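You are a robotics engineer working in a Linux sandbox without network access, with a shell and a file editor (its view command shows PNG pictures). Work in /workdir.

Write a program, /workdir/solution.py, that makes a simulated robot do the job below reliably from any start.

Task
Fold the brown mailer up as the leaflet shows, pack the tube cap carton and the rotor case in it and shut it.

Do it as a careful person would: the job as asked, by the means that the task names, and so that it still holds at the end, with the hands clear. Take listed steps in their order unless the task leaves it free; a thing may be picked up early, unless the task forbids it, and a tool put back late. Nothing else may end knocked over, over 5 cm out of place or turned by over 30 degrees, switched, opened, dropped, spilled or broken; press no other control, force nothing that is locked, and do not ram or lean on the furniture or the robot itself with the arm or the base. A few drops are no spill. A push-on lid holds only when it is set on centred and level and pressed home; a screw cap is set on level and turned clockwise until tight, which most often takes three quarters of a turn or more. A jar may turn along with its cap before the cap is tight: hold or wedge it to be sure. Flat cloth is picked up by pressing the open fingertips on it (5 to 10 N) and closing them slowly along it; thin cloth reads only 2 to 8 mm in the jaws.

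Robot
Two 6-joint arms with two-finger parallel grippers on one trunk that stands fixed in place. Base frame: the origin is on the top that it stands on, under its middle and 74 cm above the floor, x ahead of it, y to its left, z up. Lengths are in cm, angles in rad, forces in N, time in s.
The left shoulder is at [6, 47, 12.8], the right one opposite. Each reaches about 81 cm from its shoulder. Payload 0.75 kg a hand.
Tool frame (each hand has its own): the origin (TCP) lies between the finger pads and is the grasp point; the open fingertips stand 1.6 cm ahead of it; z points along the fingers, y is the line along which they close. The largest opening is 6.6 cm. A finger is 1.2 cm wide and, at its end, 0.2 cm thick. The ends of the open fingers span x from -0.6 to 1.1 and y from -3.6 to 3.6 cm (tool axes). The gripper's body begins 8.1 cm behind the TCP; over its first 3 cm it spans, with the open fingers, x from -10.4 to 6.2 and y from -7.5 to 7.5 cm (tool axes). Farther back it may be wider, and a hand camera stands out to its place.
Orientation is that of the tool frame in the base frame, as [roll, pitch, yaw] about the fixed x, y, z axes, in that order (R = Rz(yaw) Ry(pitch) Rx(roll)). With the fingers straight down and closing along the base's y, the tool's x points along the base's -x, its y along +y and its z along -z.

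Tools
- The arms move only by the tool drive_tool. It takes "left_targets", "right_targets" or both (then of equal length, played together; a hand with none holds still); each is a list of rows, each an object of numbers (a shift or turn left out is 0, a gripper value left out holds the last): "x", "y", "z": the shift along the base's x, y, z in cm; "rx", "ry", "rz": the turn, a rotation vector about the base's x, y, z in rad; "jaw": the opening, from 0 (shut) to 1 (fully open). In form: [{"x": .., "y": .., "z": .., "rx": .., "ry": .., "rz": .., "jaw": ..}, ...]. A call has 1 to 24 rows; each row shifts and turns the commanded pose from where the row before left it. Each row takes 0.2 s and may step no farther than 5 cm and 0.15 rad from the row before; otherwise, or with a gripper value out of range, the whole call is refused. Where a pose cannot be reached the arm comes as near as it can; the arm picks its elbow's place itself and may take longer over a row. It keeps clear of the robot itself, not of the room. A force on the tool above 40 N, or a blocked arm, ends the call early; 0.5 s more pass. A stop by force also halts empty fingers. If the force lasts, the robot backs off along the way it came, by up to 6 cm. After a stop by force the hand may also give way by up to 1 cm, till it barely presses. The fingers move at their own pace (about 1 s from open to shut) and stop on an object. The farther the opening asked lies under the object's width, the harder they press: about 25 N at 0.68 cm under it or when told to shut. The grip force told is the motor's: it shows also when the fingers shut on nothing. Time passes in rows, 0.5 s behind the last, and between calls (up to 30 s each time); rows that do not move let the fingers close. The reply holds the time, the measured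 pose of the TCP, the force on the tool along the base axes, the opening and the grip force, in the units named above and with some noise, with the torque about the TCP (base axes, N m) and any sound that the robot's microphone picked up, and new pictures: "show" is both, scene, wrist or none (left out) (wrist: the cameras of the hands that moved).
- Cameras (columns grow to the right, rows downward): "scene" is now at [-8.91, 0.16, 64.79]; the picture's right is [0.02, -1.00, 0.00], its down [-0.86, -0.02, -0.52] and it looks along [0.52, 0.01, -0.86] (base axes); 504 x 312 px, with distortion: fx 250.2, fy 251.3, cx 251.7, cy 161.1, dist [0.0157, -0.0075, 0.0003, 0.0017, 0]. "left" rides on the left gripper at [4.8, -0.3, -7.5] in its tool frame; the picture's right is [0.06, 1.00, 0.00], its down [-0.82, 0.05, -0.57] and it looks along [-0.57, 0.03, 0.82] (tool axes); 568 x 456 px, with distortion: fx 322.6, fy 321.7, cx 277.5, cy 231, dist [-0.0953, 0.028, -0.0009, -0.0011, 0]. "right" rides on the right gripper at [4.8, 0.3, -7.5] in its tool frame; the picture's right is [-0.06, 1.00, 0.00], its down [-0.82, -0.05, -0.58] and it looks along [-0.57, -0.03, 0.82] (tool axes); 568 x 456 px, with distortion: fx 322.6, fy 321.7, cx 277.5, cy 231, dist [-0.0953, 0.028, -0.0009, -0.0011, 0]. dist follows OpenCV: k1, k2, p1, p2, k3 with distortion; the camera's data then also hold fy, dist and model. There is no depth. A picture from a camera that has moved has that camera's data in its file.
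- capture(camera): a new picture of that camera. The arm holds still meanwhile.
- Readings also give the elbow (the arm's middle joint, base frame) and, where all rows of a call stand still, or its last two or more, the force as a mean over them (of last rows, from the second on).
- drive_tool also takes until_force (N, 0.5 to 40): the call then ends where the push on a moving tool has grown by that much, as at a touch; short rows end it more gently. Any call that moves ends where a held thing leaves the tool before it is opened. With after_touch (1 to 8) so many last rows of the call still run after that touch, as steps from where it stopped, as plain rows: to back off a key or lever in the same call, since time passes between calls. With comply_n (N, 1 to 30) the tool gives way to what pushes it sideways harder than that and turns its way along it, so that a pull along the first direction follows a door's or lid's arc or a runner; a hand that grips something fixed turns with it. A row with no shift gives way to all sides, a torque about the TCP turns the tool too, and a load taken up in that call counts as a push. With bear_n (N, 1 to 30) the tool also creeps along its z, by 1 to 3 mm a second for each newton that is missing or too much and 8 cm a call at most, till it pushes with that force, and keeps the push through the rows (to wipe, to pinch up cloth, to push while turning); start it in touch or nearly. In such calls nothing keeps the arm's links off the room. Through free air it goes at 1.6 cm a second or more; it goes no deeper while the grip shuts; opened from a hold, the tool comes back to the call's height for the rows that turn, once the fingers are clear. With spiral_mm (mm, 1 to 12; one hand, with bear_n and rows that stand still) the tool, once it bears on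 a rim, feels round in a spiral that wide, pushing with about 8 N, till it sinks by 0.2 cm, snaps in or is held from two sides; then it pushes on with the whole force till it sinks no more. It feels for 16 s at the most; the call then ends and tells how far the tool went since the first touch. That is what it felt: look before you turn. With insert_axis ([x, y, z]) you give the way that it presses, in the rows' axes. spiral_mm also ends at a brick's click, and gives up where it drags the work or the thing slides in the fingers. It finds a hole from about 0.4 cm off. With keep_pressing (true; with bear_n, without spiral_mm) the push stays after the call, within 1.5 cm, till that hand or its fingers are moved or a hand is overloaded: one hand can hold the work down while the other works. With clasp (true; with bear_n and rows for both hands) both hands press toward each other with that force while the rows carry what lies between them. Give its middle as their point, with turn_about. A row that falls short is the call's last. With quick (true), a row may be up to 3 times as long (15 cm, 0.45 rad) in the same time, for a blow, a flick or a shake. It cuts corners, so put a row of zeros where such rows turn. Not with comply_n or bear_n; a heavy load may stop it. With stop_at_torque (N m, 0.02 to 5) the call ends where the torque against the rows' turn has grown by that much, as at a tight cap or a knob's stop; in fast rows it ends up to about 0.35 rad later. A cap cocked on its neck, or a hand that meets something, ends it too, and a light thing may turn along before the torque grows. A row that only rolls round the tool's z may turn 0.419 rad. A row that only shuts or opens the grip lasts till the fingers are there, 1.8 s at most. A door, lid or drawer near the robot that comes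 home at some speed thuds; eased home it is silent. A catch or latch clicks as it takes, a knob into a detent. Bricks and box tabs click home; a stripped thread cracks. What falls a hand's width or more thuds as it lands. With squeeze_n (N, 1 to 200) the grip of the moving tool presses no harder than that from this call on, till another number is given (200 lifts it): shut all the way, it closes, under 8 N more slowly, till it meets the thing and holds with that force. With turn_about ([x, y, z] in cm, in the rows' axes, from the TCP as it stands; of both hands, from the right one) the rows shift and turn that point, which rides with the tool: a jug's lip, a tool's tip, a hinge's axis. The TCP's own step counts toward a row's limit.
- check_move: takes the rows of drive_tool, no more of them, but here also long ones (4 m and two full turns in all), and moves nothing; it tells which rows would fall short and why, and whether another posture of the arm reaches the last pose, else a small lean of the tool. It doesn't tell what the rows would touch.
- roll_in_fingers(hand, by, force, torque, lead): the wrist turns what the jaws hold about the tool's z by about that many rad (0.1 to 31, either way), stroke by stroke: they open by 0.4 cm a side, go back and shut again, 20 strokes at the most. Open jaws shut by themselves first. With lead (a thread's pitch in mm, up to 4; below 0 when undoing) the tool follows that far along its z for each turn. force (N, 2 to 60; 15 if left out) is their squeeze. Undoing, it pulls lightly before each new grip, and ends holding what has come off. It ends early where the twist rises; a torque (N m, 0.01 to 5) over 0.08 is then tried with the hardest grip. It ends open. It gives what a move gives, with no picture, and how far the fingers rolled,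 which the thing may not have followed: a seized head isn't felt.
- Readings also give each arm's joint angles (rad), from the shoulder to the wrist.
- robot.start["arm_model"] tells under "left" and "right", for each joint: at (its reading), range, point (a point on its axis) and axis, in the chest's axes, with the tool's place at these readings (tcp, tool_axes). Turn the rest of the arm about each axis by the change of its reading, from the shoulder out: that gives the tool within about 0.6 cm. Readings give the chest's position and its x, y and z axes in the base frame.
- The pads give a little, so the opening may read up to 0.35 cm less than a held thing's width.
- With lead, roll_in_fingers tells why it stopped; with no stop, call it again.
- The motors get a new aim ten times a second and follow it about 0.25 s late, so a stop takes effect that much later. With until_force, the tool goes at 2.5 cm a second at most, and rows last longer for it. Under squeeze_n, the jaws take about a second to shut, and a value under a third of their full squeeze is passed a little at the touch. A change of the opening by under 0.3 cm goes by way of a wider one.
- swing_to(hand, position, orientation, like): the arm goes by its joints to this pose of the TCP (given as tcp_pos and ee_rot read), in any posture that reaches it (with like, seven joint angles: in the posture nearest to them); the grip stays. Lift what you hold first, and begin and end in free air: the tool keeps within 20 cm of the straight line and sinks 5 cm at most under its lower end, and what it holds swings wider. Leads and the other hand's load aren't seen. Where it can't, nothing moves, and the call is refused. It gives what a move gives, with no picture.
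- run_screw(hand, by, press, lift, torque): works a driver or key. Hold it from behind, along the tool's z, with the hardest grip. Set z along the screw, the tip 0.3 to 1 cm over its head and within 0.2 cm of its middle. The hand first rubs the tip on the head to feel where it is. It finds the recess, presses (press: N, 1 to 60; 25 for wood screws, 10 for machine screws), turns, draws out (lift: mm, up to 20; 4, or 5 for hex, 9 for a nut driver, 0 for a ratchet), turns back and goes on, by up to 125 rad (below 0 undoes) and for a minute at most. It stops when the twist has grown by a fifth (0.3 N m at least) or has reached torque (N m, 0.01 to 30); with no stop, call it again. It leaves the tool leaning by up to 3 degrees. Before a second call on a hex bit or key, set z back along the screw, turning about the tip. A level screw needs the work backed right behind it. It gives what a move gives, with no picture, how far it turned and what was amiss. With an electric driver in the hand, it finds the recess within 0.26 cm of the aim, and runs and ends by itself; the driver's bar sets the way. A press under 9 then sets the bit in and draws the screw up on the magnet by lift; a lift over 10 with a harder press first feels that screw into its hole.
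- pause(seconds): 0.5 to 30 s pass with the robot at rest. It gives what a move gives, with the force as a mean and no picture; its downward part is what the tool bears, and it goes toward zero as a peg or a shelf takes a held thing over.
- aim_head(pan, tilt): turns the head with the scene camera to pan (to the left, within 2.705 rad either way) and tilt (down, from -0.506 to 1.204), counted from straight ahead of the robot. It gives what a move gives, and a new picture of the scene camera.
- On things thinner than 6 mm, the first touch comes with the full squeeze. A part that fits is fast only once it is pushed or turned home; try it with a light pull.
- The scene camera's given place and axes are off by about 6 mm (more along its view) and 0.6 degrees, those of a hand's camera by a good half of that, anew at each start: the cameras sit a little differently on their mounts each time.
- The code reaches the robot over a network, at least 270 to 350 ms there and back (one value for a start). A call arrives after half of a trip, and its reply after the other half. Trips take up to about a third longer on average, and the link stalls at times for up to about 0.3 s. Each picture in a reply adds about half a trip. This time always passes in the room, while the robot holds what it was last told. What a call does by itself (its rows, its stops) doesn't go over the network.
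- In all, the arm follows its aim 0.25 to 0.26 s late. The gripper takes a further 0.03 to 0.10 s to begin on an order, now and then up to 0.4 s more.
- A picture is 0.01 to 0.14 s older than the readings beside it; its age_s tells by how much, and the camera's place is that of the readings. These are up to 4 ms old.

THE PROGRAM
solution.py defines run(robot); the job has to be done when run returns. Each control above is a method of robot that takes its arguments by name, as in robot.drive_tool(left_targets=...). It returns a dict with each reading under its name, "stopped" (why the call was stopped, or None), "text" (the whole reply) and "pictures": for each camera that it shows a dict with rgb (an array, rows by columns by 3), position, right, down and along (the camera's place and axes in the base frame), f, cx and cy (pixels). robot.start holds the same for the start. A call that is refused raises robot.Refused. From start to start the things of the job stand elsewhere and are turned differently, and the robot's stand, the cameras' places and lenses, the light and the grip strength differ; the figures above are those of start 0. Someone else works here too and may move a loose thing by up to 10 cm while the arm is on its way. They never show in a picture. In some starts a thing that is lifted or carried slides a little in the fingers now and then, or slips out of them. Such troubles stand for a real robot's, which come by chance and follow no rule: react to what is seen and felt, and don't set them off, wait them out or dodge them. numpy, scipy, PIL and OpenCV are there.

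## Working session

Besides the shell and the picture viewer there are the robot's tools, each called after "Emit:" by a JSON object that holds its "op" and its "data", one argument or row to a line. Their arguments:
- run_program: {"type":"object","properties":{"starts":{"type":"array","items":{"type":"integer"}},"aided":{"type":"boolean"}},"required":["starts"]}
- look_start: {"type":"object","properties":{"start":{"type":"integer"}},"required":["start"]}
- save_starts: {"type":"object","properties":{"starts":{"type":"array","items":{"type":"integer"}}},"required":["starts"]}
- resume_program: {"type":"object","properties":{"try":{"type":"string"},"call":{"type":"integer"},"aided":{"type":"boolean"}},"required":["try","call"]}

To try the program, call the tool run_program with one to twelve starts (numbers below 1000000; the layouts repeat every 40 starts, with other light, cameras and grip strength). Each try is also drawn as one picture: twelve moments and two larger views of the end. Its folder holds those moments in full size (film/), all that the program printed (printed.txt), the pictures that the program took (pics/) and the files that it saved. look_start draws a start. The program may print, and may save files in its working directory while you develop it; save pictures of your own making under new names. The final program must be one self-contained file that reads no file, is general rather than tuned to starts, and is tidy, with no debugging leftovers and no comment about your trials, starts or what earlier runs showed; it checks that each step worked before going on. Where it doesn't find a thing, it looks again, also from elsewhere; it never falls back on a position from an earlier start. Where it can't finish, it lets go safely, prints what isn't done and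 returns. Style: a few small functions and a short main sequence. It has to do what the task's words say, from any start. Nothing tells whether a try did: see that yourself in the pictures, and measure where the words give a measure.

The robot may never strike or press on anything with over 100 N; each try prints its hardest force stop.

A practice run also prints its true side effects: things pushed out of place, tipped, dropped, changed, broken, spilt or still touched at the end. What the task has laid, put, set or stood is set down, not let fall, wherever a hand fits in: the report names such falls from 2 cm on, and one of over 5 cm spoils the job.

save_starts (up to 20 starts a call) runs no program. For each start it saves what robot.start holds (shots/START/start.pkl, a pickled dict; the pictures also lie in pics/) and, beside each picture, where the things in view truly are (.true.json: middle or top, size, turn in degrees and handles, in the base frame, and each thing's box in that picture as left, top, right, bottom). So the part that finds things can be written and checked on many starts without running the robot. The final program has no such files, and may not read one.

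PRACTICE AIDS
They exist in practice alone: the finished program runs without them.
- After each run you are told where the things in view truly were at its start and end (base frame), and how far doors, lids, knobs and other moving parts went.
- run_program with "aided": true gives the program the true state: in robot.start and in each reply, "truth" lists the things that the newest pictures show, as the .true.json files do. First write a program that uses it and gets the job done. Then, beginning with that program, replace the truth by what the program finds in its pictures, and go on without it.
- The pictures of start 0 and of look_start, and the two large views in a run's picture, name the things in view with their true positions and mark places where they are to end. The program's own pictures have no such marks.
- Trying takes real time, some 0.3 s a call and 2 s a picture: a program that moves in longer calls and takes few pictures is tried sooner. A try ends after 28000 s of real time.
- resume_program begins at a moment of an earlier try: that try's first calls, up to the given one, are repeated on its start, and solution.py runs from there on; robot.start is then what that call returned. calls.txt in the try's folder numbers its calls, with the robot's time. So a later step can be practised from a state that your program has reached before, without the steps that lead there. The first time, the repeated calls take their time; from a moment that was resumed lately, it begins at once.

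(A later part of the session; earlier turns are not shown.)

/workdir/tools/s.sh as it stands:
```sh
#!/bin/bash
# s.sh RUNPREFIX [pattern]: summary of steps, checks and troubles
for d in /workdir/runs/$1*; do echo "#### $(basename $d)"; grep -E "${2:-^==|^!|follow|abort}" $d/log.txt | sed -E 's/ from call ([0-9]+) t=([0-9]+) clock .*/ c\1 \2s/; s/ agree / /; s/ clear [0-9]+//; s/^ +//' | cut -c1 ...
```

Emit:
{"op": "run_program", "data": {
  "starts": [19,8,3,36,37,30],
  "aided": true
}}

```text
start 19: the program ran to its end; ended at 643 s after 197 calls; force stops 1, the hardest at 43 N; side effects: mailer right roll is still touched; mailer right inner is still touched; picture: runs/066_start19/film.png
truly, at the start (base frame, cm): brown mailer middle [13.2, 2.3, 0.2], turned 92.0 degrees; tube cap carton middle [18.2, 34.1, 0.9], turned -81.0 degrees; brown mailer inside top [12.8, 2.2, 0.3], turned 92.0 degrees; rotor case middle [7.0, -33.0, 0.9], turned 152.0 degrees; brown mailer left front ear middle [21.5, -7.7, 0.2], turned to -0.0 degrees (shut 90.0, open 0.0); brown mailer front wall middle [21.2, 2.6, 0.2], turned to 0.0 degrees (shut 90.0, open 0.0); brown mailer left outer wall middle [13.6, -9.0, 0.2], turned to -0.0 degrees (shut 90.0, open 0.0); brown mailer left wall top middle [13.7, -12.3, 0.2], turned to -0.0 degrees (shut 90.0, open 0.0); brown mailer left inner wall middle [13.8, -15.5, 0.2], turned to -0.0 degrees (shut 90.0, open 0.0); brown mailer right front ear middle [20.7, 12.8, 0.2], turned to -0.0 degrees (shut 90.0, open 0.0); brown mailer left back ear middle [5.6, -8.3, 0.2], turned to 0.0 degrees (shut 90.0, open 0.0); brown mailer right outer wall middle [12.7, 13.5, 0.2], turned to -0.0 degrees (shut 90.0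, open 0.0); brown mailer back wall middle [5.0, 1.9, 0.2], turned to -0.0 degrees (shut 90.0, open 0.0); brown mailer right inner wall middle [12.5, 20.0, 0.2], turned to -0.0 degrees (shut 90.0, open 0.0); brown mailer right wall top middle [12.6, 16.8, 0.2], turned to -0.0 degrees (shut 90.0, open 0.0); brown mailer right back ear middle [4.8, 12.2, 0.2], turned to 0.0 degrees (shut 90.0, open 0.0)
truly, at the end (base frame, cm): brown mailer middle [26.4, -2.2, 0.2], turned 103.0 degrees; tube cap carton middle [18.2, 34.1, 0.9], turned -81.0 degrees; brown mailer inside top [26.0, -2.3, 0.3], turned 103.0 degrees; rotor case middle [7.0, -33.0, 0.9], turned 152.0 degrees; brown mailer right inner wall middle [24.6, 5.9, 6.1], turned to 80.5 degrees (shut 90.0, open 0.0); brown mailer right wall top middle [24.0, 8.7, 5.7], turned to 36.4 degrees (shut 90.0, open 0.0); brown mailer left back ear middle [24.0, -11.9, 3.5], turned to 62.9 degrees (shut 90.0, open 0.0); brown mailer right outer wall middle [24.3, 7.4, 2.7], turned to 60.8 degrees (shut 90.0, open 0.0); brown mailer right back ear middle [20.6, 3.9, 3.6], turned to 110.6 degrees (shut 90.0, open 0.0); brown mailer right front ear middle [28.9, 5.5, 3.4], turned to 117.6 degrees (shut 90.0, open 0.0); brown mailer left front ear middle [32.1, -9.6, 3.5], turned to 78.8 degrees (shut 90.0, open 0.0); brown mailer back wall middle [20.2, -3.6, 2.9], turned to 66.0 degrees (shut 90.0, open 0.0); brown mailer left outer wall middle [28.9, -13.2, 0.2], turned to 0.1 degrees (shut 90.0, open 0.0); brown mailer front wall middle [32.3, -0.9, 2.9], turned to 72.0 degrees (shut 90.0, open 0.0); brown mailer right lid wing middle [14.5, 4.7, 9.8], turned to 14.2 degrees (shut 90.0, open 0.0); brown mailer left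 wall top middle [29.6, -16.4, 0.2], turned to 0.7 degrees (shut 90.0, open 0.0)
truly, parts that move: brown mailer left front ear turns from 90 (shut) to 0 (open) degrees: -0 at the start, -0.5 to 147.1 on the way, 78.8 at the end; brown mailer front wall turns from 90 (shut) to 0 (open) degrees: 0 at the start, 0 to 123.9 on the way, 72 at the end; brown mailer left outer wall turns from 90 (shut) to 0 (open) degrees: -0 at the start, -0.2 to 3.3 on the way, 0.1 at the end; brown mailer left wall top turns from 90 (shut) to 0 (open) degrees: -0 at the start, -0.5 to 1.3 on the way, 0.7 at the end; brown mailer left inner wall turns from 90 (shut) to 0 (open) degrees: -0 at the start, -0 to 45.7 on the way, 17.8 at the end; brown mailer right front ear turns from 90 (shut) to 0 (open) degrees: -0 at the start, -0.8 to 145.7 on the way, 117.6 at the end; brown mailer left back ear turns from 90 (shut) to 0 (open) degrees: 0 at the start, -2.8 to 141.6 on the way, 62.9 at the end; brown mailer right outer wall turns from 90 (shut) to 0 (open) degrees: -0 at the start, -0.2 to 90.5 on the way, 60.8 at the end

start 8: the program ran to its end; ended at 866 s after 288 calls; force stops 0; side effects: none; picture: runs/066_start8/film.png
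truly, at the start (base frame, cm): brown mailer middle [15.4, 2.5, 0.2], turned 126.0 degrees; tube cap carton middle [13.7, 34.7, 0.9], turned -112.0 degrees; brown mailer inside top [15.1, 2.3, 0.3], turned 126.0 degrees; rotor case middle [14.6, -25.7, 0.9], turned -44.0 degrees; brown mailer left front ear middle [27.9, -1.1, 0.2], turned to -0.0 degrees (shut 90.0, open 0.0); brown mailer left inner wall middle [25.8, -11.9, 0.2], turned to -0.0 degrees (shut 90.0, open 0.0); brown mailer left wall top middle [23.9, -9.3, 0.2], turned to -0.0 degrees (shut 90.0, open 0.0); brown mailer left outer wall middle [22.0, -6.6, 0.2], turned to -0.0 degrees (shut 90.0, open 0.0); brown mailer front wall middle [22.0, 7.2, 0.2], turned to 0.0 degrees (shut 90.0, open 0.0); brown mailer left back ear middle [15.0, -10.4, 0.2], turned to 0.0 degrees (shut 90.0, open 0.0); brown mailer back wall middle [8.8, -2.2, 0.2], turned to -0.0 degrees (shut 90.0, open 0.0); brown mailer right front ear middle [15.9, 15.5, 0.2], turned to -0.0 degrees (shut 90.0, open 0.0); brown mailer left lid wing middle [7.8, -14.4, 0.2], turned to 0.0 degrees (shut 90.0, open 0.0); brown mailer right outer wall middle [8.8, 11.7, 0.2], turned to -0.0 degrees (shut 90.0, open 0.0); brown mailer lid middle [2.4, -6.8, 0.2], turned to -0.0 degrees (shut 90.0, open 0.0); brown mailer right wall top middle [6.9, 14.4, 0.2], turned to -0.0 degrees (shut 90.0, open 0.0)
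truly, at the end (base frame, cm): brown mailer middle [26.1, -0.5, 0.2], turned 86.0 degrees; tube cap carton middle [13.7, 34.7, 0.9], turned -112.0 degrees; brown mailer inside top [25.7, -0.5, 0.3], turned 86.0 degrees; rotor case middle [13.0, -28.0, 0.9], turned 1.0 degrees; brown mailer left lid wing middle [19.0, -7.2, 11.4], turned to 92.4 degrees (shut 90.0, open 0.0); brown mailer left wall top middle [25.5, -8.5, 6.1], turned to 83.0 degrees (shut 90.0, open 0.0); brown mailer left outer wall middle [25.5, -8.9, 3.1], turned to 89.6 degrees (shut 90.0, open 0.0); brown mailer left inner wall middle [25.6, -8.2, 3.3], turned to 96.2 degrees (shut 90.0, open 0.0); brown mailer tuck flap middle [16.1, 0.2, 16.7], turned to 58.9 degrees (shut 90.0, open 0.0); brown mailer lid middle [17.8, 0.0, 10.2], turned to -29.9 degrees (shut 90.0, open 0.0); brown mailer front wall middle [31.2, -0.9, 3.1], turned to 91.0 degrees (shut 90.0, open 0.0); brown mailer right lid wing middle [20.0, 7.1, 11.4], turned to 91.0 degrees (shut 90.0, open 0.0); brown mailer right back ear middle [23.6, 7.7, 3.1], turned to 89.4 degrees (shut 90.0, open 0.0); brown mailer back wall middle [20.8, -0.2, 3.1], turned to 85.9 degrees (shut 90.0, open 0.0); brown mailer right wall top middle [26.7, 7.5, 6.1], turned to 87.8 degrees (shut 90.0, open 0.0); brown mailer right outer wall middle [26.7, 7.8, 3.1], turned to 89.5 degrees (shut 90.0, open 0.0)
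truly, parts that move: brown mailer left front ear turns from 90 (shut) to 0 (open) degrees: -0 at the start, -1.6 to 145.2 on the way, 89.5 at the end; brown mailer left inner wall turns from 90 (shut) to 0 (open) degrees: -0 at the start, -0 to 104.1 on the way, 96.2 at the end; brown mailer left wall top turns from 90 (shut) to 0 (open) degrees: -0 at the start, -2.3 to 89.8 on the way, 83 at the end; brown mailer left outer wall turns from 90 (shut) to 0 (open) degrees: -0 at the start, -0.3 to 90.5 on the way, 89.6 at the end; brown mailer front wall turns from 90 (shut) to 0 (open) degrees: 0 at the start, 0 to 124.9 on the way, 91 at the end; brown mailer left back ear turns from 90 (shut) to 0 (open) degrees: 0 at the start, -1.7 to 145.7 on the way, 89.4 at the end; brown mailer back wall turns from 90 (shut) to 0 (open) degrees: -0 at the start, -0.1 to 132.8 on the way, 85.9 at the end; brown mailer right front ear turns from 90 (shut) to 0 (open) degrees: -0 at the start, -2.6 to 145.1 on the way, 89.4 at the end

start 3: the program ran to its end; ended at 666 s after 199 calls; force stops 0; side effects: none; picture: runs/066_start3/film.png
truly, at the start (base frame, cm): brown mailer middle [13.5, -1.0, 0.2], turned 103.0 degrees; tube cap carton middle [11.0, 30.9, 0.9], turned -15.0 degrees; brown mailer inside top [13.1, -1.0, 0.3], turned 103.0 degrees; rotor case middle [3.5, -23.1, 0.9], turned -10.0 degrees; brown mailer left front ear middle [23.5, -9.2, 0.2], turned to -0.0 degrees (shut 90.0, open 0.0); brown mailer front wall middle [21.4, 0.8, 0.2], turned to 0.0 degrees (shut 90.0, open 0.0); brown mailer left wall top middle [16.7, -15.2, 0.2], turned to -0.0 degrees (shut 90.0, open 0.0); brown mailer left outer wall middle [16.0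, -12.0, 0.2], turned to -0.0 degrees (shut 90.0, open 0.0); brown mailer left inner wall middle [17.4, -18.3, 0.2], turned to -0.0 degrees (shut 90.0, open 0.0); brown mailer right front ear middle [19.0, 10.8, 0.2], turned to -0.0 degrees (shut 90.0, open 0.0); brown mailer left back ear middle [8.0, -12.7, 0.2], turned to 0.0 degrees (shut 90.0, open 0.0); brown mailer right outer wall middle [11.0, 10.1, 0.2], turned to -0.0 degrees (shut 90.0, open 0.0); brown mailer right wall top middle [10.3, 13.3, 0.2], turned to -0.0 degrees (shut 90.0, open 0.0); brown mailer right inner wall middle [9.6, 16.4, 0.2], turned to -0.0 degrees (shut 90.0, open 0.0); brown mailer back wall middle [5.6, -2.7, 0.2], turned to -0.0 degrees (shut 90.0, open 0.0); brown mailer left lid wing middle [-0.1, -13.6, 0.2], turned to 0.0 degrees (shut 90.0, open 0.0)
truly, at the end (base frame, cm): brown mailer middle [26.3, 0.9, 0.2], turned 89.0 degrees; tube cap carton middle [11.0, 30.9, 0.9], turned -15.0 degrees; brown mailer inside top [25.9, 0.9, 0.3], turned 89.0 degrees; rotor case middle [3.5, -23.1, 0.9], turned -10.0 degrees; brown mailer right wall top middle [26.5, 13.0, 5.1], turned to 37.2 degrees (shut 90.0, open 0.0); brown mailer right inner wall middle [26.5, 10.4, 6.6], turned to 68.0 degrees (shut 90.0, open 0.0); brown mailer left inner wall middle [26.0, -16.7, 1.2], turned to 17.5 degrees (shut 90.0, open 0.0); brown mailer right lid wing middle [15.9, 10.4, 9.4], turned to 10.0 degrees (shut 90.0, open 0.0); brown mailer right front ear middle [30.6, 9.3, 3.6], turned to 77.5 degrees (shut 90.0, open 0.0); brown mailer right outer wall middle [26.5, 11.1, 2.4], turned to 50.6 degrees (shut 90.0, open 0.0); brown mailer left front ear middle [30.5, -8.2, 3.5], turned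 to 60.6 degrees (shut 90.0, open 0.0); brown mailer right back ear middle [22.5, 9.4, 3.5], turned to 78.7 degrees (shut 90.0, open 0.0); brown mailer left wall top middle [26.1, -13.7, 0.3], turned to 0.7 degrees (shut 90.0, open 0.0); brown mailer left lid wing middle [15.4, -8.2, 9.1], turned to 0.9 degrees (shut 90.0, open 0.0); brown mailer left back ear middle [22.0, -8.1, 3.5], turned to 61.4 degrees (shut 90.0, open 0.0); brown mailer left outer wall middle [26.1, -10.4, 0.2], turned to 0.9 degrees (shut 90.0, open 0.0)
truly, parts that move: brown mailer left front ear turns from 90 (shut) to 0 (open) degrees: -0 at the start, -0 to 144.4 on the way, 60.6 at the end; brown mailer front wall turns from 90 (shut) to 0 (open) degrees: 0 at the start, 0 to 122.6 on the way, 68.6 at the end; brown mailer left wall top turns from 90 (shut) to 0 (open) degrees: -0 at the start, -0.4 to 1.2 on the way, 0.7 at the end; brown mailer left outer wall turns from 90 (shut) to 0 (open) degrees: -0 at the start, -0.2 to 8 on the way, 0.9 at the end; brown mailer left inner wall turns from 90 (shut) to 0 (open) degrees: -0 at the start, -0 to 45.1 on the way, 17.5 at the end; brown mailer right front ear turns from 90 (shut) to 0 (open) degrees: -0 at the start, -0 to 145.3 on the way, 77.5 at the end; brown mailer left back ear turns from 90 (shut) to 0 (open) degrees: 0 at the start, -4.9 to 139.4 on the way, 61.4 at the end; brown mailer right outer wall turns from 90 (shut) to 0 (open) degrees: -0 at the start, -0.2 to 90.4 on the way, 50.6 at the end

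start 36: the program ran to its end; ended at 529 s after 156 calls; force stops 0; side effects: none; picture: runs/066_start36/film.png
truly, at the start (base frame, cm): brown mailer middle [16.3, -9.4, 0.2], turned 105.0 degrees; tube cap carton middle [0.0, 23.3, 0.9], turned -102.0 degrees; brown mailer inside top [15.9, -9.5, 0.3], turned 105.0 degrees; rotor case middle [7.6, -31.3, 0.9], turned 63.0 degrees; brown mailer left inner wall middle [21.0, -26.6, 0.2], turned to -0.0 degrees (shut 90.0, open 0.0); brown mailer left wall top middle [20.2, -23.5, 0.2], turned to -0.0 degrees (shut 90.0, open 0.0); brown mailer left front ear middle [26.7, -17.2, 0.2], turned to -0.0 degrees (shut 90.0, open 0.0); brown mailer left outer wall middle [19.3, -20.3, 0.2], turned to -0.0 degrees (shut 90.0, open 0.0); brown mailer left back ear middle [11.3, -21.4, 0.2], turned to 0.0 degrees (shut 90.0, open 0.0); brown mailer front wall middle [24.1, -7.3, 0.2], turned to 0.0 degrees (shut 90.0, open 0.0); brown mailer left lid wing middle [3.3, -22.7, 0.2], turned to 0.0 degrees (shut 90.0, open 0.0); brown mailer back wall middle [8.5, -11.5, 0.2], turned to -0.0 degrees (shut 90.0, open 0.0)
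truly, at the end (base frame, cm): brown mailer middle [26.4, -0.3, 0.2], turned 87.0 degrees; tube cap carton middle [0.0, 23.3, 0.9], turned -102.0 degrees; brown mailer inside top [26.0, -0.3, 0.3], turned 87.0 degrees; rotor case middle [7.6, -31.3, 0.9], turned 63.0 degrees; brown mailer left inner wall middle [25.4, -17.9, 1.1], turned to 19.2 degrees (shut 90.0, open 0.0); brown mailer right inner wall middle [27.4, 17.3, 1.1], turned to 17.9 degrees (shut 90.0, open 0.0); brown mailer right lid wing middle [16.4, 9.6, 9.4], turned to 14.0 degrees (shut 90.0, open 0.0); brown mailer left front ear middle [30.1, -9.0, 3.6], turned to 77.7 degrees (shut 90.0, open 0.0); brown mailer left wall top middle [25.6, -14.8, 0.2], turned to 0.5 degrees (shut 90.0, open 0.0); brown mailer right wall top middle [27.2, 14.3, 0.2], turned to 0.8 degrees (shut 90.0, open 0.0); brown mailer right front ear middle [31.0, 7.9, 3.6], turned to 77.7 degrees (shut 90.0, open 0.0); brown mailer left lid wing middle [15.0, -9.0, 9.1], turned to 1.3 degrees (shut 90.0, open 0.0); brown mailer left back ear middle [21.9, -8.5, 3.6], turned to 77.0 degrees (shut 90.0, open 0.0); brown mailer right back ear middle [22.8, 8.4, 3.6], turned to 78.4 degrees (shut 90.0, open 0.0); brown mailer left outer wall middle [25.8, -11.6, 0.2], turned to 0.0 degrees (shut 90.0, open 0.0); brown mailer right outer wall middle [27.1, 11.0, 0.2], turned to -0.0 degrees (shut 90.0, open 0.0)
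truly, parts that move: brown mailer left inner wall turns from 90 (shut) to 0 (open) degrees: -0 at the start, -0 to 47.6 on the way, 19.2 at the end; brown mailer left wall top turns from 90 (shut) to 0 (open) degrees: -0 at the start, -1.5 to 0.8 on the way, 0.5 at the end; brown mailer left front ear turns from 90 (shut) to 0 (open) degrees: -0 at the start, -0.7 to 145.2 on the way, 77.7 at the end; brown mailer left outer wall turns from 90 (shut) to 0 (open) degrees: -0 at the start, -0.7 to 1.4 on the way, 0 at the end; brown mailer left back ear turns from 90 (shut) to 0 (open) degrees: 0 at the start, -1.6 to 144.4 on the way, 77 at the end; brown mailer front wall turns from 90 (shut) to 0 (open) degrees: 0 at the start, 0 to 124.3 on the way, 68.1 at the end; brown mailer left lid wing turns from 90 (shut) to 0 (open) degrees: 0 at the start, -1.6 to 1.7 on the way, 1.3 at the end; brown mailer back wall turns from 90 (shut) to 0 (open) degrees: -0 at the start, -0.1 to 131.6 on the way, 69.7 at the end

start 37: the program ran to its end; ended at 970 s after 316 calls; force stops 0; side effects: none; picture: runs/066_start37/film.png
truly, at the start (base frame, cm): brown mailer middle [22.7, 2.4, 0.2], turned 95.0 degrees; tube cap carton middle [18.8, 30.3, 0.9], turned 23.0 degrees; brown mailer inside top [22.3, 2.3, 0.3], turned 95.0 degrees; rotor case middle [18.2, -29.6, 0.9], turned 30.0 degrees; brown mailer left wall top middle [24.0, -12.2, 0.2], turned to -0.0 degrees (shut 90.0, open 0.0); brown mailer left outer wall middle [23.7, -8.9, 0.2], turned to -0.0 degrees (shut 90.0, open 0.0); brown mailer left inner wall middle [24.3, -15.3, 0.2], turned to -0.0 degrees (shut 90.0, open 0.0); brown mailer left front ear middle [31.6, -7.1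, 0.2], turned to -0.0 degrees (shut 90.0, open 0.0); brown mailer left back ear middle [15.7, -8.6, 0.2], turned to 0.0 degrees (shut 90.0, open 0.0); brown mailer front wall middle [30.7, 3.1, 0.2], turned to 0.0 degrees (shut 90.0, open 0.0); brown mailer right front ear middle [29.7, 13.3, 0.2], turned to -0.0 degrees (shut 90.0, open 0.0); brown mailer back wall middle [14.6, 1.6, 0.2], turned to -0.0 degrees (shut 90.0, open 0.0); brown mailer right outer wall middle [21.7, 13.6, 0.2], turned to -0.0 degrees (shut 90.0, open 0.0); brown mailer right wall top middle [21.4, 16.9, 0.2], turned to -0.0 degrees (shut 90.0, open 0.0); brown mailer right inner wall middle [21.1, 20.1, 0.2], turned to -0.0 degrees (shut 90.0, open 0.0); brown mailer left lid wing middle [7.6, -8.4, 0.2], turned to 0.0 degrees (shut 90.0, open 0.0)
truly, at the end (base frame, cm): brown mailer middle [25.5, -0.9, 0.2], turned 90.0 degrees; tube cap carton middle [25.0, 2.8, 1.2], turned 2.0 degrees; brown mailer left lid wing middle [25.8, -8.1, 7.3], turned to 90.1 degrees (shut 90.0, open 0.0); brown mailer left wall top middle [25.5, -9.0, 6.1], turned to 80.7 degrees (shut 90.0, open 0.0); brown mailer right lid wing middle [25.7, 6.3, 7.3], turned to 89.8 degrees (shut 90.0, open 0.0); brown mailer right wall top middle [25.4, 7.1, 6.0], turned to 92.4 degrees (shut 90.0, open 0.0); brown mailer left outer wall middle [25.5, -9.3, 3.1], turned to 89.6 degrees (shut 90.0, open 0.0); brown mailer left front ear middle [28.4, -8.9, 2.9], turned to 89.5 degrees (shut 90.0, open 0.0); brown mailer left inner wall middle [25.5, -8.6, 3.3], turned to 98.5 degrees (shut 90.0, open 0.0); brown mailer tuck flap middle [31.0, -0.9, 11.5], turned to 46.0 degrees (shut 90.0, open 0.0); brown mailer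 right outer wall middle [25.4, 7.4, 3.1], turned to 89.5 degrees (shut 90.0, open 0.0); brown mailer right front ear middle [28.3, 7.1, 2.9], turned to 89.4 degrees (shut 90.0, open 0.0); brown mailer right inner wall middle [25.4, 6.7, 3.2], turned to 86.9 degrees (shut 90.0, open 0.0); brown mailer lid middle [24.5, -0.9, 9.0], turned to 52.4 degrees (shut 90.0, open 0.0); brown mailer front wall middle [30.6, -0.9, 3.1], turned to 90.6 degrees (shut 90.0, open 0.0); brown mailer back wall middle [20.4, -1.0, 3.1], turned to 91.3 degrees (shut 90.0, open 0.0)
truly, parts that move: brown mailer left wall top turns from 90 (shut) to 0 (open) degrees: -0 at the start, -1.5 to 89.5 on the way, 80.7 at the end; brown mailer left outer wall turns from 90 (shut) to 0 (open) degrees: -0 at the start, -0.4 to 90.6 on the way, 89.6 at the end; brown mailer left inner wall turns from 90 (shut) to 0 (open) degrees: -0 at the start, -0 to 109.1 on the way, 98.5 at the end; brown mailer left front ear turns from 90 (shut) to 0 (open) degrees: -0 at the start, -0.6 to 145.5 on the way, 89.5 at the end; brown mailer left back ear turns from 90 (shut) to 0 (open) degrees: 0 at the start, -1.2 to 145 on the way, 89.5 at the end; brown mailer front wall turns from 90 (shut) to 0 (open) degrees: 0 at the start, 0 to 124.4 on the way, 90.6 at the end; brown mailer right front ear turns from 90 (shut) to 0 (open) degrees: -0 at the start, -1 to 146 on the way, 89.4 at the end; brown mailer back wall turns from 90 (shut) to 0 (open) degrees: -0 at the start, -0.1 to 129.6 on the way, 91.3 at the end

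start 30: the program ran to its end; ended at 441 s after 141 calls; force stops 0; side effects: mailer right back ear is still touched; mailer left side is still touched; mailer right dust is still touched; picture: runs/066_start30/film.png
truly, at the start (base frame, cm): brown mailer middle [14.4, 0.8, 0.2], turned -116.0 degrees; tube cap carton middle [19.4, -28.1, 0.9], turned 31.0 degrees; brown mailer inside top [14.8, 0.6, 0.3], turned -116.0 degrees; rotor case middle [14.6, 29.4, 0.9], turned 96.0 degrees; brown mailer tuck flap middle [35.6, -9.6, 0.2], turned to -0.0 degrees (shut 90.0, open 0.0); brown mailer lid middle [28.8, -6.3, 0.2], turned to -0.0 degrees (shut 90.0, open 0.0); brown mailer right lid wing middle [24.7, -14.7, 0.2], turned to 0.0 degrees (shut 90.0, open 0.0); brown mailer left lid wing middle [32.9, 2.1, 0.2], turned to 0.0 degrees (shut 90.0, open 0.0); brown mailer back wall middle [21.7, -2.8, 0.2], turned to -0.0 degrees (shut 90.0, open 0.0); mailer leaflet middle [47.9, 9.6, 13.3], turned -81.0 degrees; brown mailer right back ear middle [17.1, -11.9, 0.2], turned to 0.0 degrees (shut 90.0, open 0.0); brown mailer left back ear middle [26.0, 6.5, 0.2], turned to 0.0 degrees (shut 90.0, open 0.0); brown mailer left inner wall middle [22.2, 16.7, 0.2], turned to -0.0 degrees (shut 90.0, open 0.0); brown mailer left wall top middle [20.8, 13.9, 0.2], turned to -0.0 degrees (shut 90.0, open 0.0); brown mailer right outer wall middle [9.4, -9.4, 0.2], turned to -0.0 degrees (shut 90.0, open 0.0); brown mailer left outer wall middle [19.3, 10.9, 0.2], turned to -0.0 degrees (shut 90.0, open 0.0)
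truly, at the end (base frame, cm): brown mailer middle [26.0, -1.1, 0.2], turned 85.0 degrees; tube cap carton middle [25.7, -35.7, 0.9], turned 46.0 degrees; brown mailer inside top [25.6, -1.1, 0.3], turned 85.0 degrees; rotor case middle [14.6, 29.4, 0.9], turned 96.0 degrees; brown mailer right back ear middle [20.7, 9.6, 2.8], turned to -3.3 degrees (shut 90.0, open 0.0); brown mailer left outer wall middle [25.1, -12.4, 0.1], turned to -0.0 degrees (shut 90.0, open 0.0); brown mailer left wall top middle [24.8, -15.6, 0.1], turned to 0.9 degrees (shut 90.0, open 0.0); brown mailer left inner wall middle [24.6, -18.7, 1.0], turned to 17.3 degrees (shut 90.0, open 0.0); brown mailer left front ear middle [31.4, -11.8, 2.8], turned to -1.0 degrees (shut 90.0, open 0.0); brown mailer left back ear middle [19.0, -10.8, 2.8], turned to -2.8 degrees (shut 90.0, open 0.0); brown mailer right lid wing middle [16.1, 9.1, 9.3], turned to 11.0 degrees (shut 90.0, open 0.0); brown mailer right outer wall middle [27.0, 10.2, 0.2], turned to 0.6 degrees (shut 90.0, open 0.0); brown mailer right wall top middle [27.2, 13.4, 0.2], turned to 0.9 degrees (shut 90.0, open 0.0); brown mailer right inner wall middle [27.5, 16.5, 1.2], turned to 18.3 degrees (shut 90.0, open 0.0); brown mailer back wall middle [19.9, -0.6, 3.0], turned to 70.4 degrees (shut 90.0, open 0.0); brown mailer right front ear middle [33.1, 8.6, 2.8], turned to -0.9 degrees (shut 90.0, open 0.0)
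truly, parts that move: brown mailer tuck flap turns from 90 (shut) to 0 (open) degrees: -0 at the start, -0 to 0.4 on the way, 0.4 at the end; brown mailer lid turns from 90 (shut) to 0 (open) degrees: -0 at the start, -64 to 9.1 on the way, -32.1 at the end; brown mailer right lid wing turns from 90 (shut) to 0 (open) degrees: 0 at the start, -3.4 to 43 on the way, 11 at the end; brown mailer left lid wing turns from 90 (shut) to 0 (open) degrees: 0 at the start, 0 to 0.6 on the way, 0.5 at the end; brown mailer back wall turns from 90 (shut) to 0 (open) degrees: -0 at the start, -0.1 to 136.3 on the way, 70.4 at the end; brown mailer right back ear turns from 90 (shut) to 0 (open) degrees: 0 at the start, -5.5 to 0.8 on the way, -3.3 at the end; brown mailer left back ear turns from 90 (shut) to 0 (open) degrees: 0 at the start, -2.9 to 1.3 on the way, -2.8 at the end; brown mailer left inner wall turns from 90 (shut) to 0 (open) degrees: -0 at the start, -0 to 44.7 on the way, 17.3 at the end
```

```bash
cd /workdir; tools/s.sh 066 '^==|^!|abort' 130 | sed -E 's/^== //' | paste -sd' ' | sed -E 's/#### /\n\n/g; s/ ! /\n! /g' | sed -E 's/crease_/cr_/g; s/_wall//g; s/ left/ L/g; s/ right/ R/g; s/ c[0-9]+ [0-9]+s//g'
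```

```text
066_start19 0 cr_inner L 1 cr_inner R 2 cr_front R
! cr_front (right) did not take. 3 fold_front R 4 cr_wing L 5 fold_back L 6 fold_ears L 7 fold_ears R 8 raise_side L 9 roll_side L
! roll_side (left) did not take.
! roll_side (left): stopped in row 2 (left hand): the force on the tool passed its limit at 43 N (the readings are from after the  #57 abort at 24.9,2.3,10 err -1.48,4.47,-3.2 front=72(+20) back=66(+24) Lfe=118(-38) Lbe=111(-33) Lout=61(+29) Ltop=36(+54) Linn=8 end 03:09:15 

066_start3 0 cr_inner L 1 cr_inner R 2 cr_front R
! cr_front (right) did not take. 3 fold_front R 4 cr_wing L 5 fold_back L 6 fold_ears L 7 fold_ears R 8 raise_side L 9 roll_side L
! roll_side (left) did not take.
! roll_side (left) did not take. #59 abort at 25.8,0.4,-2 err -0.53,-0.46,-1.0 Ltop=37(-8) Linn=68(+18) Rfe=61(+17) Rbe=61(+20) end 03:09:22 

066_start30 0 cr_inner L 1 cr_inner R 2 cr_front R
! cr_front (right) did not take.
! cr_front (right) did not take. 3 fold_front R 4 cr_wing L 5 fold_back L 6 fold_ears L
! fold_ears (left): the L wrist cannot follow. #49 abort at 25.9,-0.7,-4 err -0.07,0.37,1.3 Lbe=-3(+89) Lwin=11(-3) end 03:05:51 

066_start36 0 cr_inner L
! cr_inner (left) did not take. 1 cr_inner R
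! cr_inner (right) did not take. 2 cr_front R 3 fold_front R 4 cr_wing L 5 fold_back L 6 fold_ears L 7 fold_ears R
! fold_ears (right) did not take. #49 abort at 26.2,-0.4,-3 err -0.20,-0.09,-0.2 Rfe=78(-110) Rbe=77(+4) end 03:07:16 

066_start37 0 cr_inner L 1 cr_inner R 2 cr_front R 3 fold_front R 4 cr_wing L 5 fold_back L 6 fold_ears L 7 fold_ears R 8 raise_side L 9 roll_side L 10 raise_side R 11 roll_side R 12 fold_flap L 13 fold_wing L 14 fold_wing R 15 pack carton 16 pack case 17 shut_lid R
! shut_lid (right) did not take.
! shut_lid (right) did not take.
! shut_lid (right) did not take. #86 abort at 25.9,-1.0,0 err 0.38,-0.11,0.2 Lfe=89(-8) Ltop=92(-15) Rfe=90(-9) Rtop=81(-11) end 03:15:26 

066_start8 0 cr_inner L 1 cr_inner R 2 cr_front R 3 fold_front R 4 cr_wing L 5 fold_back L 6 fold_ears L
! fold_ears (left): the L wrist cannot follow. 7 fold_ears R 8 raise_side L 9 roll_side L 10 raise_side R 11 roll_side R 12 fold_flap L 13 fold_wing L 14 fold_wing R 15 pack carton
! pack (carton): row 1 (row 1: the arm would meet the robot's body; short by 2.4 cm and 0.017 rad).
! pack (carton): row 1 (row 1: the arm would meet the robot's body; short by 2.3 cm and 0.017 rad). #77 abort at 26.3,-0.8,-5 err 0.24,-0.30,-0.6 Lbe=89(-14) Ltop=88(-18) Rtop=83(-14) end 03:13:05
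```

```bash
cd /workdir && sed -n '/^== 5 /,$p' runs/066_start37/log.txt | grep -vE "look_from|   item" | cut -c1-175 | sed -E 's/^([0-9]+) [0-9]+s /\1 /' | awk '/^== (6|7|8|13|14|15)/{skip=($2==7||$2==14||$2==15)} /^== (9|10|11|12|16|17)/{skip=0} !skip' | head -190
```

```text
== 5 fold_back_wall left from call 77 t=242 clock 03:01:07
79 approach<hold r[-1.9 -0. 7.3] lag[-0. -0. -0.1] F13 w6.59 
   #32 glance 0.97 at 32.0,-0.6,-0 agree 0.97 clear 16 err 0.24,-0.13,0.6
80 hold<fold_back_wall r[-1.9 -0. 0.3] lag[0.1 -0.2 -0.3] F20 w6.56 
81 swing<route 
82 approach<scoop l[-16.8 13.7 3.8] lag[-0.1 0.1 -0.1] F4 w1.98 
   #33 glance 0.96 at 31.9,-1.0,-1 agree 0.98 clear 3 err 0.13,-0.48,0.5
83 scoop<fold_back_wall l[-16.5 11. 1.1] lag[-0.1 0. -0. ] F4 w1.98 
84 scoop<fold_back_wall l[-16.5 10. 2.8] lag[0.1 0.3 -0.3] F3 w0.35 
85 grip<scoop l[-16.5 10. 2.8] lag[0.1 0.1 -0.1] F4 w0.19 
86 carry<fold_back_wall l[-11.2 11.1 9.8] lag[0.2 0.1 -0.1] F9 w0.19 
87 slide<drag l[-11.2 11.1 9.8] lag[0.2 -0.1 -0. ] F8 w0.19 r[-1.8 0.3 0.3] lag[-0.5 -0.1 -0.3] F12 w6.59 
88 slide<drag l[-11.2 11.1 9.8] lag[0.3 -0. -0. ] F9 w0.19 r[-1.8 0.3 0.3] lag[-0.2 -0. -0.2] F11 w6.59 
89 carry<fold_back_wall l[-5.9 11.1 11.5] lag[0.1 -0.1 -0.1] F22 w0.19 
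90 release<fold_back_wall r[2.7 -4.7 9.6] lag[0.2 -0. -0.1] F11 w6.59 
91 fold_back_wall r[2.1 -20.9 19. ] lag[-0. 0.1 0. ] F5 w6.59 
92 carry<fold_back_wall l[-3.4 11.1 10.2] lag[0.6 0.3 -0.5] F8 w0.19 
93 carry<fold_back_wall l[-9.3 11.1 10.3] lag[-0.2 0. -0.3] F7 w0.19 
94 release<fold_back_wall l[-4.8 15.7 14.4] lag[0.1 -0.1 -0.1] F5 w2.98 
95 swing<route 
   #34 follow 0.92 at 26.4,-0.4,-4 agree 0.95 clear 89 err 0.39,-0.19,-0.0 Lwin=7(-2)
== 6 fold_ears left from call 96 t=298 clock 03:03:24
97 approach<hold r[-0. -11.5 7.3] lag[0.1 0. 0.1] F3 w6.59 
   #35 glance 0.98 at 26.3,-0.2,-4 agree 0.99 clear 5 err 0.29,-0.02,0.0 back=69 lid=-29
98 hold<hold_side r[-0. -11.5 0.3] lag[0. -0.2 0. ] F20 w6.59 
99 approach<pinch l[-8.4 14.4 8.6] lag[0.2 -0.1 0.1] F3 w3.20 
   #36 glance 0.97 at 26.3,-0.5,-4 agree 0.98 clear 6 err 0.19,-0.30,-0.3
100 pinch<fold_ears l[-6.2 10.8 3. ] lag[0.1 0. -0.1] F4 w3.20 
101 grip<pinch l[-6.2 10.8 3. ] lag[0.1 -0. -0.1] F9 w0.19 
102 carry<fold_ears l[-4.7 5.7 3.5] lag[0. 0.4 -0.1] F15 w0.19 
103 carry<fold_ears l[-4.3 6. 3.7] lag[0.1 0.4 -0.1] F4 w0.19 
104 carry<fold_ears l[-3.9 6.5 3.8] lag[0.1 0.3 -0.1] F4 w0.19 
105 carry<fold_ears l[-3.5 8.2 3.9] lag[0.1 0.2 -0.1] F6 w0.19 
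106 release<fold_ears l[-2.4 13.6 13.7] lag[-0.1 0.1 -0.1] F5 w2.50 
107 approach<pinch l[8.9 12.3 9.3] lag[0.1 -0. -0. ] F7 w3.17 
   #37 glance 0.98 at 27.0,0.0,-5 agree 0.98 clear 10 err 0.75,0.25,-0.6
108 pinch<fold_ears l[6.1 10.8 3. ] lag[0. 0.1 -0. ] F2 w3.17 
109 grip<pinch l[6.1 10.8 3. ] lag[-0.2 0.1 -0.2] F9 w0.22 
110 carry<fold_ears l[4.6 5.7 3.5] lag[-0.4 -0.5 -0. ] F9 w0.19 
111 carry<fold_ears l[4.2 6. 3.7] lag[-0.4 -0.4 -0. ] F12 w0.19 
112 carry<fold_ears l[3.9 6.5 3.8] lag[-0.4 -0.4 -0. ] F9 w0.19 
113 carry<fold_ears l[3.5 8.2 3.9] lag[-0.4 -0.2 0. ] F7 w0.19 
114 release<fold_ears l[3.7 13. 13.9] lag[0.1 -0.1 -0.1] F7 w2.50 
115 release<fold_ears r[-0.5 -14.5 9.7] lag[0.1 0.1 0. ] F4 w6.59 
   #38 follow 0.94 at 26.7,-0.3,-5 agree 0.95 clear 90 err 0.39,-0.13,-0.4 Lfe=78(+4) Lbe=78 Lwin=12(-3)
== 8 raise_side left from call 136 t=440 clock 03:06:00
137 approach<hold r[0. -11.5 7.3] lag[0.1 -0. 0. ] F3 w6.59 
   #43 glance 0.98 at 26.8,-0.3,-5 agree 0.99 clear 6 err 0.23,0.01,0.5
138 hold<hold_side r[-0. -11.5 0.3] lag[0. -0.2 0.1] F15 w6.59 
139 approach<scoop l[2. 21.3 4.1] lag[0. -0.2 -0. ] F4 w2.43 
   #44 glance 0.99 at 26.9,-0.1,-4 agree 0.99 clear 6 err 0.26,0.23,0.5
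140 scoop<raise_side l[2. 18.6 1.1] lag[0.1 -0.1 -0.1] F4 w2.43 
141 scoop<raise_side l[2. 17.3 3. ] lag[0.2 0.2 0.1] F2 w0.38 stopped in row 6 (left hand): the held thing left the tool; the commanded pose is now the measured one
142 scoop<raise_side l[2. 17.3 3. ] lag[0.1 0.1 -0.2] F3 w0.32 r[-0. -11.7 0.3] lag[0. -0.1 0.1] F21 w6.59 
143 grip<scoop l[2. 17.3 3. ] lag[0.1 -0. -0.1] F5 w0.19 
144 carry<raise_side l[2. 14.5 8.2] lag[0.1 0. -0.1] F5 w0.19 
145 carry<raise_side l[2. 14.5 8.2] lag[0.1 0. -0.1] F6 w0.19 
146 release<raise_side l[2.1 16.2 11.7] lag[0. 0. 0.1] F3 w4.54 
147 raise_side l[1. 11.8 5.3] lag[0.1 0.1 -0.1] F4 w4.54 
148 raise_side l[1. 12.6 4.6] lag[-0.1 0.2 -0.3] F2 w1.66 
149 grip<raise_side l[1. 12.6 4.6] lag[-0.2 0.2 -0.3] F2 w0.22 
150 carry<raise_side l[1. 13.2 3.7] lag[-0.1 0. -0.3] F7 w0.22 
151 carry<raise_side l[1. 12.5 4.6] lag[-0.1 0.1 -0.2] F7 w0.22 
152 release<raise_side l[0.9 11.6 13.2] lag[0. 0. -0.2] F4 w4.58 
153 release<raise_side r[-0. -14.3 9.7] lag[0.2 -0.2 -0.1] F4 w6.59 
154 swing<route 
155 swing<route 
   #45 follow 0.95 at 27.0,-0.4,-5 agree 0.95 clear 91 err 0.39,-0.09,0.1 Lout=39 Ltop=47(-3) Linn=16(+5)
== 9 roll_side left from call 156 t=493 clock 03:06:53
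157 approach<roll_side r[-0.1 -8.8 10.8] lag[0.1 -0. 0. ] F4 w6.21 
   #46 glance 0.98 at 26.9,-0.3,-5 agree 0.99 clear 7 err 0.33,-0.03,0.1 Linn=16(+5)
158 roll_side r[-0.1 -8.8 5.8] lag[0.2 -0.2 -0. ] F12 w6.14 
159 approach<roll_side l[0. 17.2 10.9] lag[-0. -0. -0.1] F3 w6.56 
   #47 glance 0.99 at 27.0,-0.3,-5 agree 0.99 clear 5 err 0.35,-0.03,0.0 Linn=16(+5)
160 roll_side l[0. 6.3 5.2] lag[0.2 0.2 0.1] F6 w5.31 
161 draw_walls_up<roll_side r[-0.1 -8.8 4.6] lag[-0. -0.4 -0.1] F19 w1.95 
162 roll_side l[-0. 7.6 1.6] lag[0.4 -0.2 0.6] F9 w2.11 
163 roll_side l[-0. 7.6 1.6] lag[0.4 -0.2 0.6] F9 w2.11 
164 latch<roll_side l[-0. 8. 1.5] lag[0.4 -0.4 0.7] F10 w1.82 
165 latch<roll_side l[-0. 8. 1.5] lag[0.3 -0.2 0.6] F18 w1.66 
166 latch<roll_side l[-0. 8. 1.5] lag[0.4 0.1 0.4] F18 w1.50 heard: click
167 latch<roll_side l[-0. 8. 8.5] lag[0.1 -0.1 0.2] F2 w3.04 
168 release<latch l[0.1 7.9 16.7] lag[0. 0.1 0.1] F4 w3.04 
169 release<roll_side r[-0. -10.8 16.3] lag[0. -0.1 -0.2] F3 w2.11 
   #48 follow 0.97 at 27.0,-0.5,-5 agree 0.97 clear 37 err 0.31,0.03,-0.2 Lfe=90(-8) Lbe=89(-9) Lout=90 Ltop=81(+3) Linn=98(-8)
== 10 raise_side right from call 170 t=535 clock 03:07:40
171 approach<hold l[0. 7.9 13.2] lag[0. -0.1 0.1] F5 w6.02 
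   #49 glance 0.99 at 27.1,-0.7,-5 agree 0.99 clear 5 err 0.35,-0.15,-0.2 front=91 back=89 Lfe=90(-8) Lbe=89(-9) Linn=98(-8)
172 hold<hold_side l[-0. 7.9 6.2] lag[-0.2 0. 0.1] F19 w6.02 
173 approach<scoop r[2. -21.5 4.1] lag[-0.1 -0.1 -0. ] F3 w2.40 
   #50 glance 0.99 at 27.0,-0.7,-5 agree 0.99 clear 5 err 0.28,-0.23,-0.2 Lfe=90(-8) Linn=98(-8)
174 scoop<raise_side r[2. -18.9 1. ] lag[-0. -0. -0.1] F4 w2.40 
175 scoop<raise_side r[2. -17.5 3.2] lag[0. -0.1 0. ] F2 w0.35 stopped in row 6 (right hand): the held thing left the tool; the commanded pose is now the measured one
176 scoop<raise_side l[0.1 8. 6.2] lag[-0.1 0. 0.1] F19 w6.02 r[2. -17.5 3.2] lag[0.1 -0.1 -0.2] F7 w0.38 
177 grip<scoop r[2. -17.5 3.2] lag[0. 0. -0.] F4 w0.19 
178 carry<raise_side r[2. -14.7 8.2] lag[0.1 -0.1 -0.1] F4 w0.19 
179 release<raise_side r[2.1 -16.6 11.8] lag[-0.2 -0. -0.1] F3 w4.54 
180 raise_side r[1. -11.8 5.3] lag[-0.1 -0.1 -0.2] F4 w4.54 
181 raise_side r[1. -12.6 4.6] lag[-0. -0.1 -0.2] F3 w1.02 
182 grip<raise_side r[1. -12.6 4.6] lag[-0. -0.3 -0.4] F1 w0.22 
183 carry<raise_side r[1. -13.2 3.7] lag[-0. -0.1 -0.2] F8 w0.22 
184 carry<raise_side r[1. -12.5 4.6] lag[-0. -0.1 -0.1] F8 w0.22 
185 release<raise_side r[1. -11.5 13.4] lag[-0. 0.1 -0.2] F4 w4.58 
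186 release<raise_side l[-0. 10.9 15.4] lag[-0.1 0.2 -0.1] F2 w6.02 
187 swing<route 
188 swing<route 
   #51 follow 0.97 at 27.1,-0.6,-5 agree 0.96 clear 41 err 0.39,-0.08,-0.2 Lfe=89(-9) Lbe=89(-10) Ltop=85 Linn=95(-5) Rout=38 Rtop=47 Rinn=15(+2)
== 11 roll_side right from call 189 t=586 clock 03:08:33
190 approach<hold l[-0. 7.9 13.2] lag[-0.1 -0.1 -0.1] F4 w6.02 
   #52 glance 0.99 at 27.1,-0.7,-5 agree 0.99 clear 6 err 0.37,-0.22,-0.1 front=84 back=83 Lfe=89(-9) Lbe=89(-10) Linn=95(-5)
191 hold<hold_side l[0. 7.9 6.2] lag[-0.3 -0. 0.1] F23 w5.98 
192 approach<roll_side r[0. -17.4 10.9] lag[-0.1 -0.1 -0. ] F2 w6.56 
   #53 glance 0.98 at 27.1,-0.7,-5 agree 0.98 clear 8 err 0.33,-0.08,-0.1 Lfe=90(-10) Lbe=90(-11)
193 roll_side r[0. -6.3 5.2] lag[0.1 -0.1 0.1] F7 w5.31 
194 roll_side r[-0. -7.6 1.6] lag[0.3 0.3 0.6] F8 w2.05 
195 roll_side r[-0. -7.6 1.6] lag[0.3 0.3 0.6] F9 w2.05 
196 latch<roll_side r[0. -8. 1.5] lag[0.3 0.4 0.7] F11 w1.73 
197 latch<roll_side r[0. -8. 1.5] lag[0.3 -0. 0.6] F23 w0.93 
198 latch<roll_side r[-0. -8. 1.5] lag[0.3 -0.3 0.5] F26 w1.50 heard: click
199 latch<roll_side r[-0. -8. 8.5] lag[0. -0. 0.] F4 w2.94 
200 release<latch r[0. -8. 16.5] lag[0.1 -0.1 0.1] F3 w2.94 
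201 release<roll_side l[-0.3 11.9 17. ] lag[-0. -0.1 0. ] F3 w6.02 
   #54 follow 0.96 at 27.2,-0.6,-5 agree 0.96 clear 39 err 0.30,-0.13,0.2 Lfe=89(-10) Lbe=89(-10) Ltop=87(-5) Rfe=89(-9) Rbe=89(-11) Rout=90 Rtop=81(-8) Rinn=99
== 12 fold_flap left from call 202 t=625 clock 03:09:13
203 approach<hold l[0. 7.9 13.2] lag[-0. -0.1 -0.1] F5 w6.02 
   #55 glance 0.99 at 27.2,-0.7,-5 agree 0.99 clear 7 err 0.28,-0.20,0.4 Lfe=89(-10) Lbe=89(-10) Ltop=87(-5) Rtop=81(-9)
204 hold<hold_side l[-0. 7.9 6.2] lag[-0.2 0. 0.1] F22 w6.02 
205 approach<hold r[0. -7.9 13.2] lag[-0.1 -0.1 0.1] F5 w5.95 
   #56 glance 0.99 at 27.2,-0.6,-5 agree 0.99 clear 7 err 0.30,0.02,0.3 Lfe=90(-11) Lbe=90(-11) Ltop=87(-5) Rtop=81(-9)
206 hold<hold_side r[0. -7.9 6.2] lag[-0.2 -0.1 0.1] F20 w5.95 
207 slide<drag l[-0. 7.8 6.2] lag[-1.5 1.3 -1. ] F1 w6.02 r[0. -7.9 6.2] lag[-0.1 -0.5 0.1] F15 w6.02 
208 slide<drag l[-0. 7.8 6.2] lag[-1.3 1.1 -1.1] F4 w6.02 r[0. -7.9 6.2] lag[-0.2 -0.4 0.1] F18 w6.02 
209 slide<drag l[-0. 7.8 6.2] lag[-0.7 0.9 -1.6] F5 w6.02 r[0. -7.9 6.2] lag[0.6 -0.7 0.1] F14 w5.95 
210 release<square_up l[-0.6 11.4 13.8] lag[-0.1 0. -0. ] F3 w6.02 
211 release<square_up r[0.5 -11.4 15.4] lag[-0.2 0. 0.1] F3 w5.95 
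   #57 follow 0.89 at 25.7,-0.3,-1 agree 0.95 clear 49 err 0.32,-0.13,0.2 Lfe=89(-9) Lbe=89(-9) Lwin=7 Ltop=87(-6) Rfe=89(-9) Rbe=89(-10) Rtop=81(-9)
213 approach<pinch r[6.2 -6.8 9.7] lag[0. 0.2 -0. ] F6 w2.94 
   #58 glance 0.99 at 25.6,-0.5,-1 agree 1.00 clear 2 err 0.24,-0.25,0.1 Lfe=89(-9) Ltop=87(-6) Rfe=89(-9) Rbe=89(-10) Rtop=81(-9)
214 pinch<hold_front r[5.6 -2.8 4. ] lag[-0.1 0. -0.2] F5 w2.94 
215 grip<pinch r[5.6 -2.8 4. ] lag[-0. 0.1 -0.2] F6 w0.19 
216 carry<hold_front r[5.1 -2.8 4. ] lag[-0.1 -0.2 -0.1] F9 w0.19 
217 swing<route 
218 approach<pinch l[-14.3 14.7 19. ] lag[-0.2 0.1 0. ] F3 w4.99 
   #59 glance 0.85 at 25.8,-0.5,-1 agree 0.88 clear 2 err 0.46,0.01,-0.3 front=90 Lfe=89(-9) Lbe=89(-9) Ltop=87(-6) Rfe=89(-9) Rtop=81(-9)
219 pinch<fold_flap l[-12.9 5. 16.8] lag[-0. -0.1 0. ] F2 w4.99 
220 grip<pinch l[-12.9 5. 16.8] lag[0.1 -0.2 0.2] F2 w0.19 
221 carry<fold_flap l[-8.3 5. 14.9] lag[0.1 -0.1 0.4] F2 w0.19 
222 carry<fold_flap l[-9.7 5. 16.8] lag[-0.2 -0.1 0. ] F5 w0.19 
223 release<fold_flap l[-8.6 16.6 18.8] lag[-0.1 0.1 0. ] F4 w2.50 
224 release<fold_flap r[4.5 -5.8 13. ] lag[-0.1 0. 0. ] F4 w2.98 
225 swing<route 
   #60 follow 0.92 at 25.4,-0.7,-2 agree 0.95 clear 48 err 0.40,-0.15,0.3 Lfe=89(-9) Lbe=89(-8) Ltop=87(-7) Rfe=89(-8) Rbe=89(-9) Rtop=81(-10)
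== 13 fold_wing left from call 226 t=686 clock 03:10:21
227 approach<pinch r[5. -6.8 9.7] lag[-0.1 -0.2 0.1] F5 w2.98 
   #61 glance 0.99 at 25.4,-0.8,-2 agree 0.99 clear 3 err 0.38,-0.22,0.4 lid=-26 flap=59 Lfe=89(-9) Ltop=87(-7) Rfe=89(-8) Rbe=89(-9) Rtop=81(-10)
228 pinch<hold_front r[5.1 -2.8 4. ] lag[-0.2 -0.1 0.1] F6 w2.98 
229 grip<pinch r[5.1 -2.8 4. ] lag[-0.1 0. 0.1] F4 w0.22 
230 carry<hold_front r[5.1 -2.8 4. ] lag[-0.1 0. 0.1] F12 w0.22 
231 approach<pinch l[-11.8 13.4 16.5] lag[-0.1 0. 0. ] F5 w3.97 
   #62 glance 0.94 at 25.2,-1.0,-1 agree 0.96 clear 12 err 0.05,-0.35,0.3 Lfe=89(-9) Ltop=87(-7) Rbe=89(-9) Rtop=81(-10)
232 pinch<fold_wing l[-8.3 10.3 11.1] lag[-0.1 -0. 0.2] F2 w3.97 
233 grip<pinch l[-8.3 10.3 11.1] lag[-0.1 -0.1 0.1] F5 w0.19 
234 carry<fold_wing l[-7.7 10.1 11.5] lag[-0.1 -0.1 0.1] F6 w0.19 
235 release<fold_wing l[-9.8 18.6 16.6] lag[-0. -0. 0.1] F3 w2.50 
236 swing<route 
237 approach<fold_wing l[-12.7 16.8 10.3] lag[0.1 0.1 -0.2] F3 w0.77 
   #63 glance 0.97 at 24.8,-0.9,-1 agree 0.97 clear 6 err -0.27,-0.29,0.5 Lfe=89(-9) Lbe=89(-8) Lwin=20(+4) Ltop=87(-7) Rtop=81(-10)
238 fold_wing l[-7.7 3.5 10. ] lag[0.1 0. -0. ] F5 w1.34 
239 fold_wing l[-6.8 7.1 10.6] lag[-0.1 -0. -0.1] F2 w4.74 
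240 release<fold_wing l[-9.3 17.3 12.9] lag[0.1 -0.1 0. ] F3 w4.74 
241 release<fold_wing r[5.4 -5.6 13.2] lag[-0. -0. -0.1] F4 w3.04 
242 swing<route 
   #64 follow 0.96 at 25.3,-0.9,1 agree 0.96 clear 40 err 0.39,-0.07,0.2 Lfe=89(-8) Lbe=89(-7) Lwin=90 Ltop=87(-7) Rfe=89(-9) Rbe=89(-10) Rtop=81(-11)
== 16 pack case from call 271 t=807 clock 03:12:40
273 pick<pack r[-7.6 -29.1 9.7] lag[0. 0.1 -0. ] F2 w6.59 
274 pick<pack r[-7.6 -29.1 0.7] lag[-0. 0.1 0. ] F3 w6.59 
275 grip<pick r[-7.6 -29.1 0.7] lag[-0.2 -0. -0.2] F7 w4.32 
276 pick<pack r[-7.6 -29.1 3.6] lag[0. 0. 0.] F4 w4.32 
277 carry_low<pack r[1. -16. 3.6] lag[-0. -0.1 -0.2] F5 w4.32 
278 pack r[1. -16. 8.3] lag[-0. -0.1 -0.2] F4 w4.32 
279 put<pack r[-0.3 -2.8 1. ] lag[-0. -0.1 -0.3] F9 w4.32 
280 put<pack r[-0.3 -3. 0.7] lag[-0.1 -0. -0.2] F4 w5.12 
281 put<pack r[-0.3 -2.8 12. ] lag[0.1 -0.1 0. ] F4 w5.12 
   #76 follow 0.84 at 25.6,-1.0,-1 agree 0.87 clear 104 err 0.39,-0.08,0.1 Lfe=89(-7) Lbe=89(-7) Ltop=87(-10) Rfe=90(-9) Rbe=89(-12) Rtop=81(-11)
== 17 shut_lid right from call 282 t=838 clock 03:13:11
283 approach<hold l[0. 8.1 13.2] lag[-0.1 0. -0.1] F1 w0.00 
   #77 glance 0.77 at 25.6,-1.2,-1 agree 0.78 clear 58 err 0.41,-0.27,0.1 Lfe=89(-7) Lbe=89(-7) Ltop=87(-10) Rtop=81(-11)
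284 hold<shut_lid l[-0. 8.2 6.2] lag[-0.1 -0. 0.1] F26 w0.00 
285 approach<shut_lid r[-11.4 -2.7 22.6] lag[0. -0. 0.1] F7 w3.20 
286 approach<shut_lid r[-12.4 -2.1 22.7] lag[0. -0. 0.] F7 w3.20 
```

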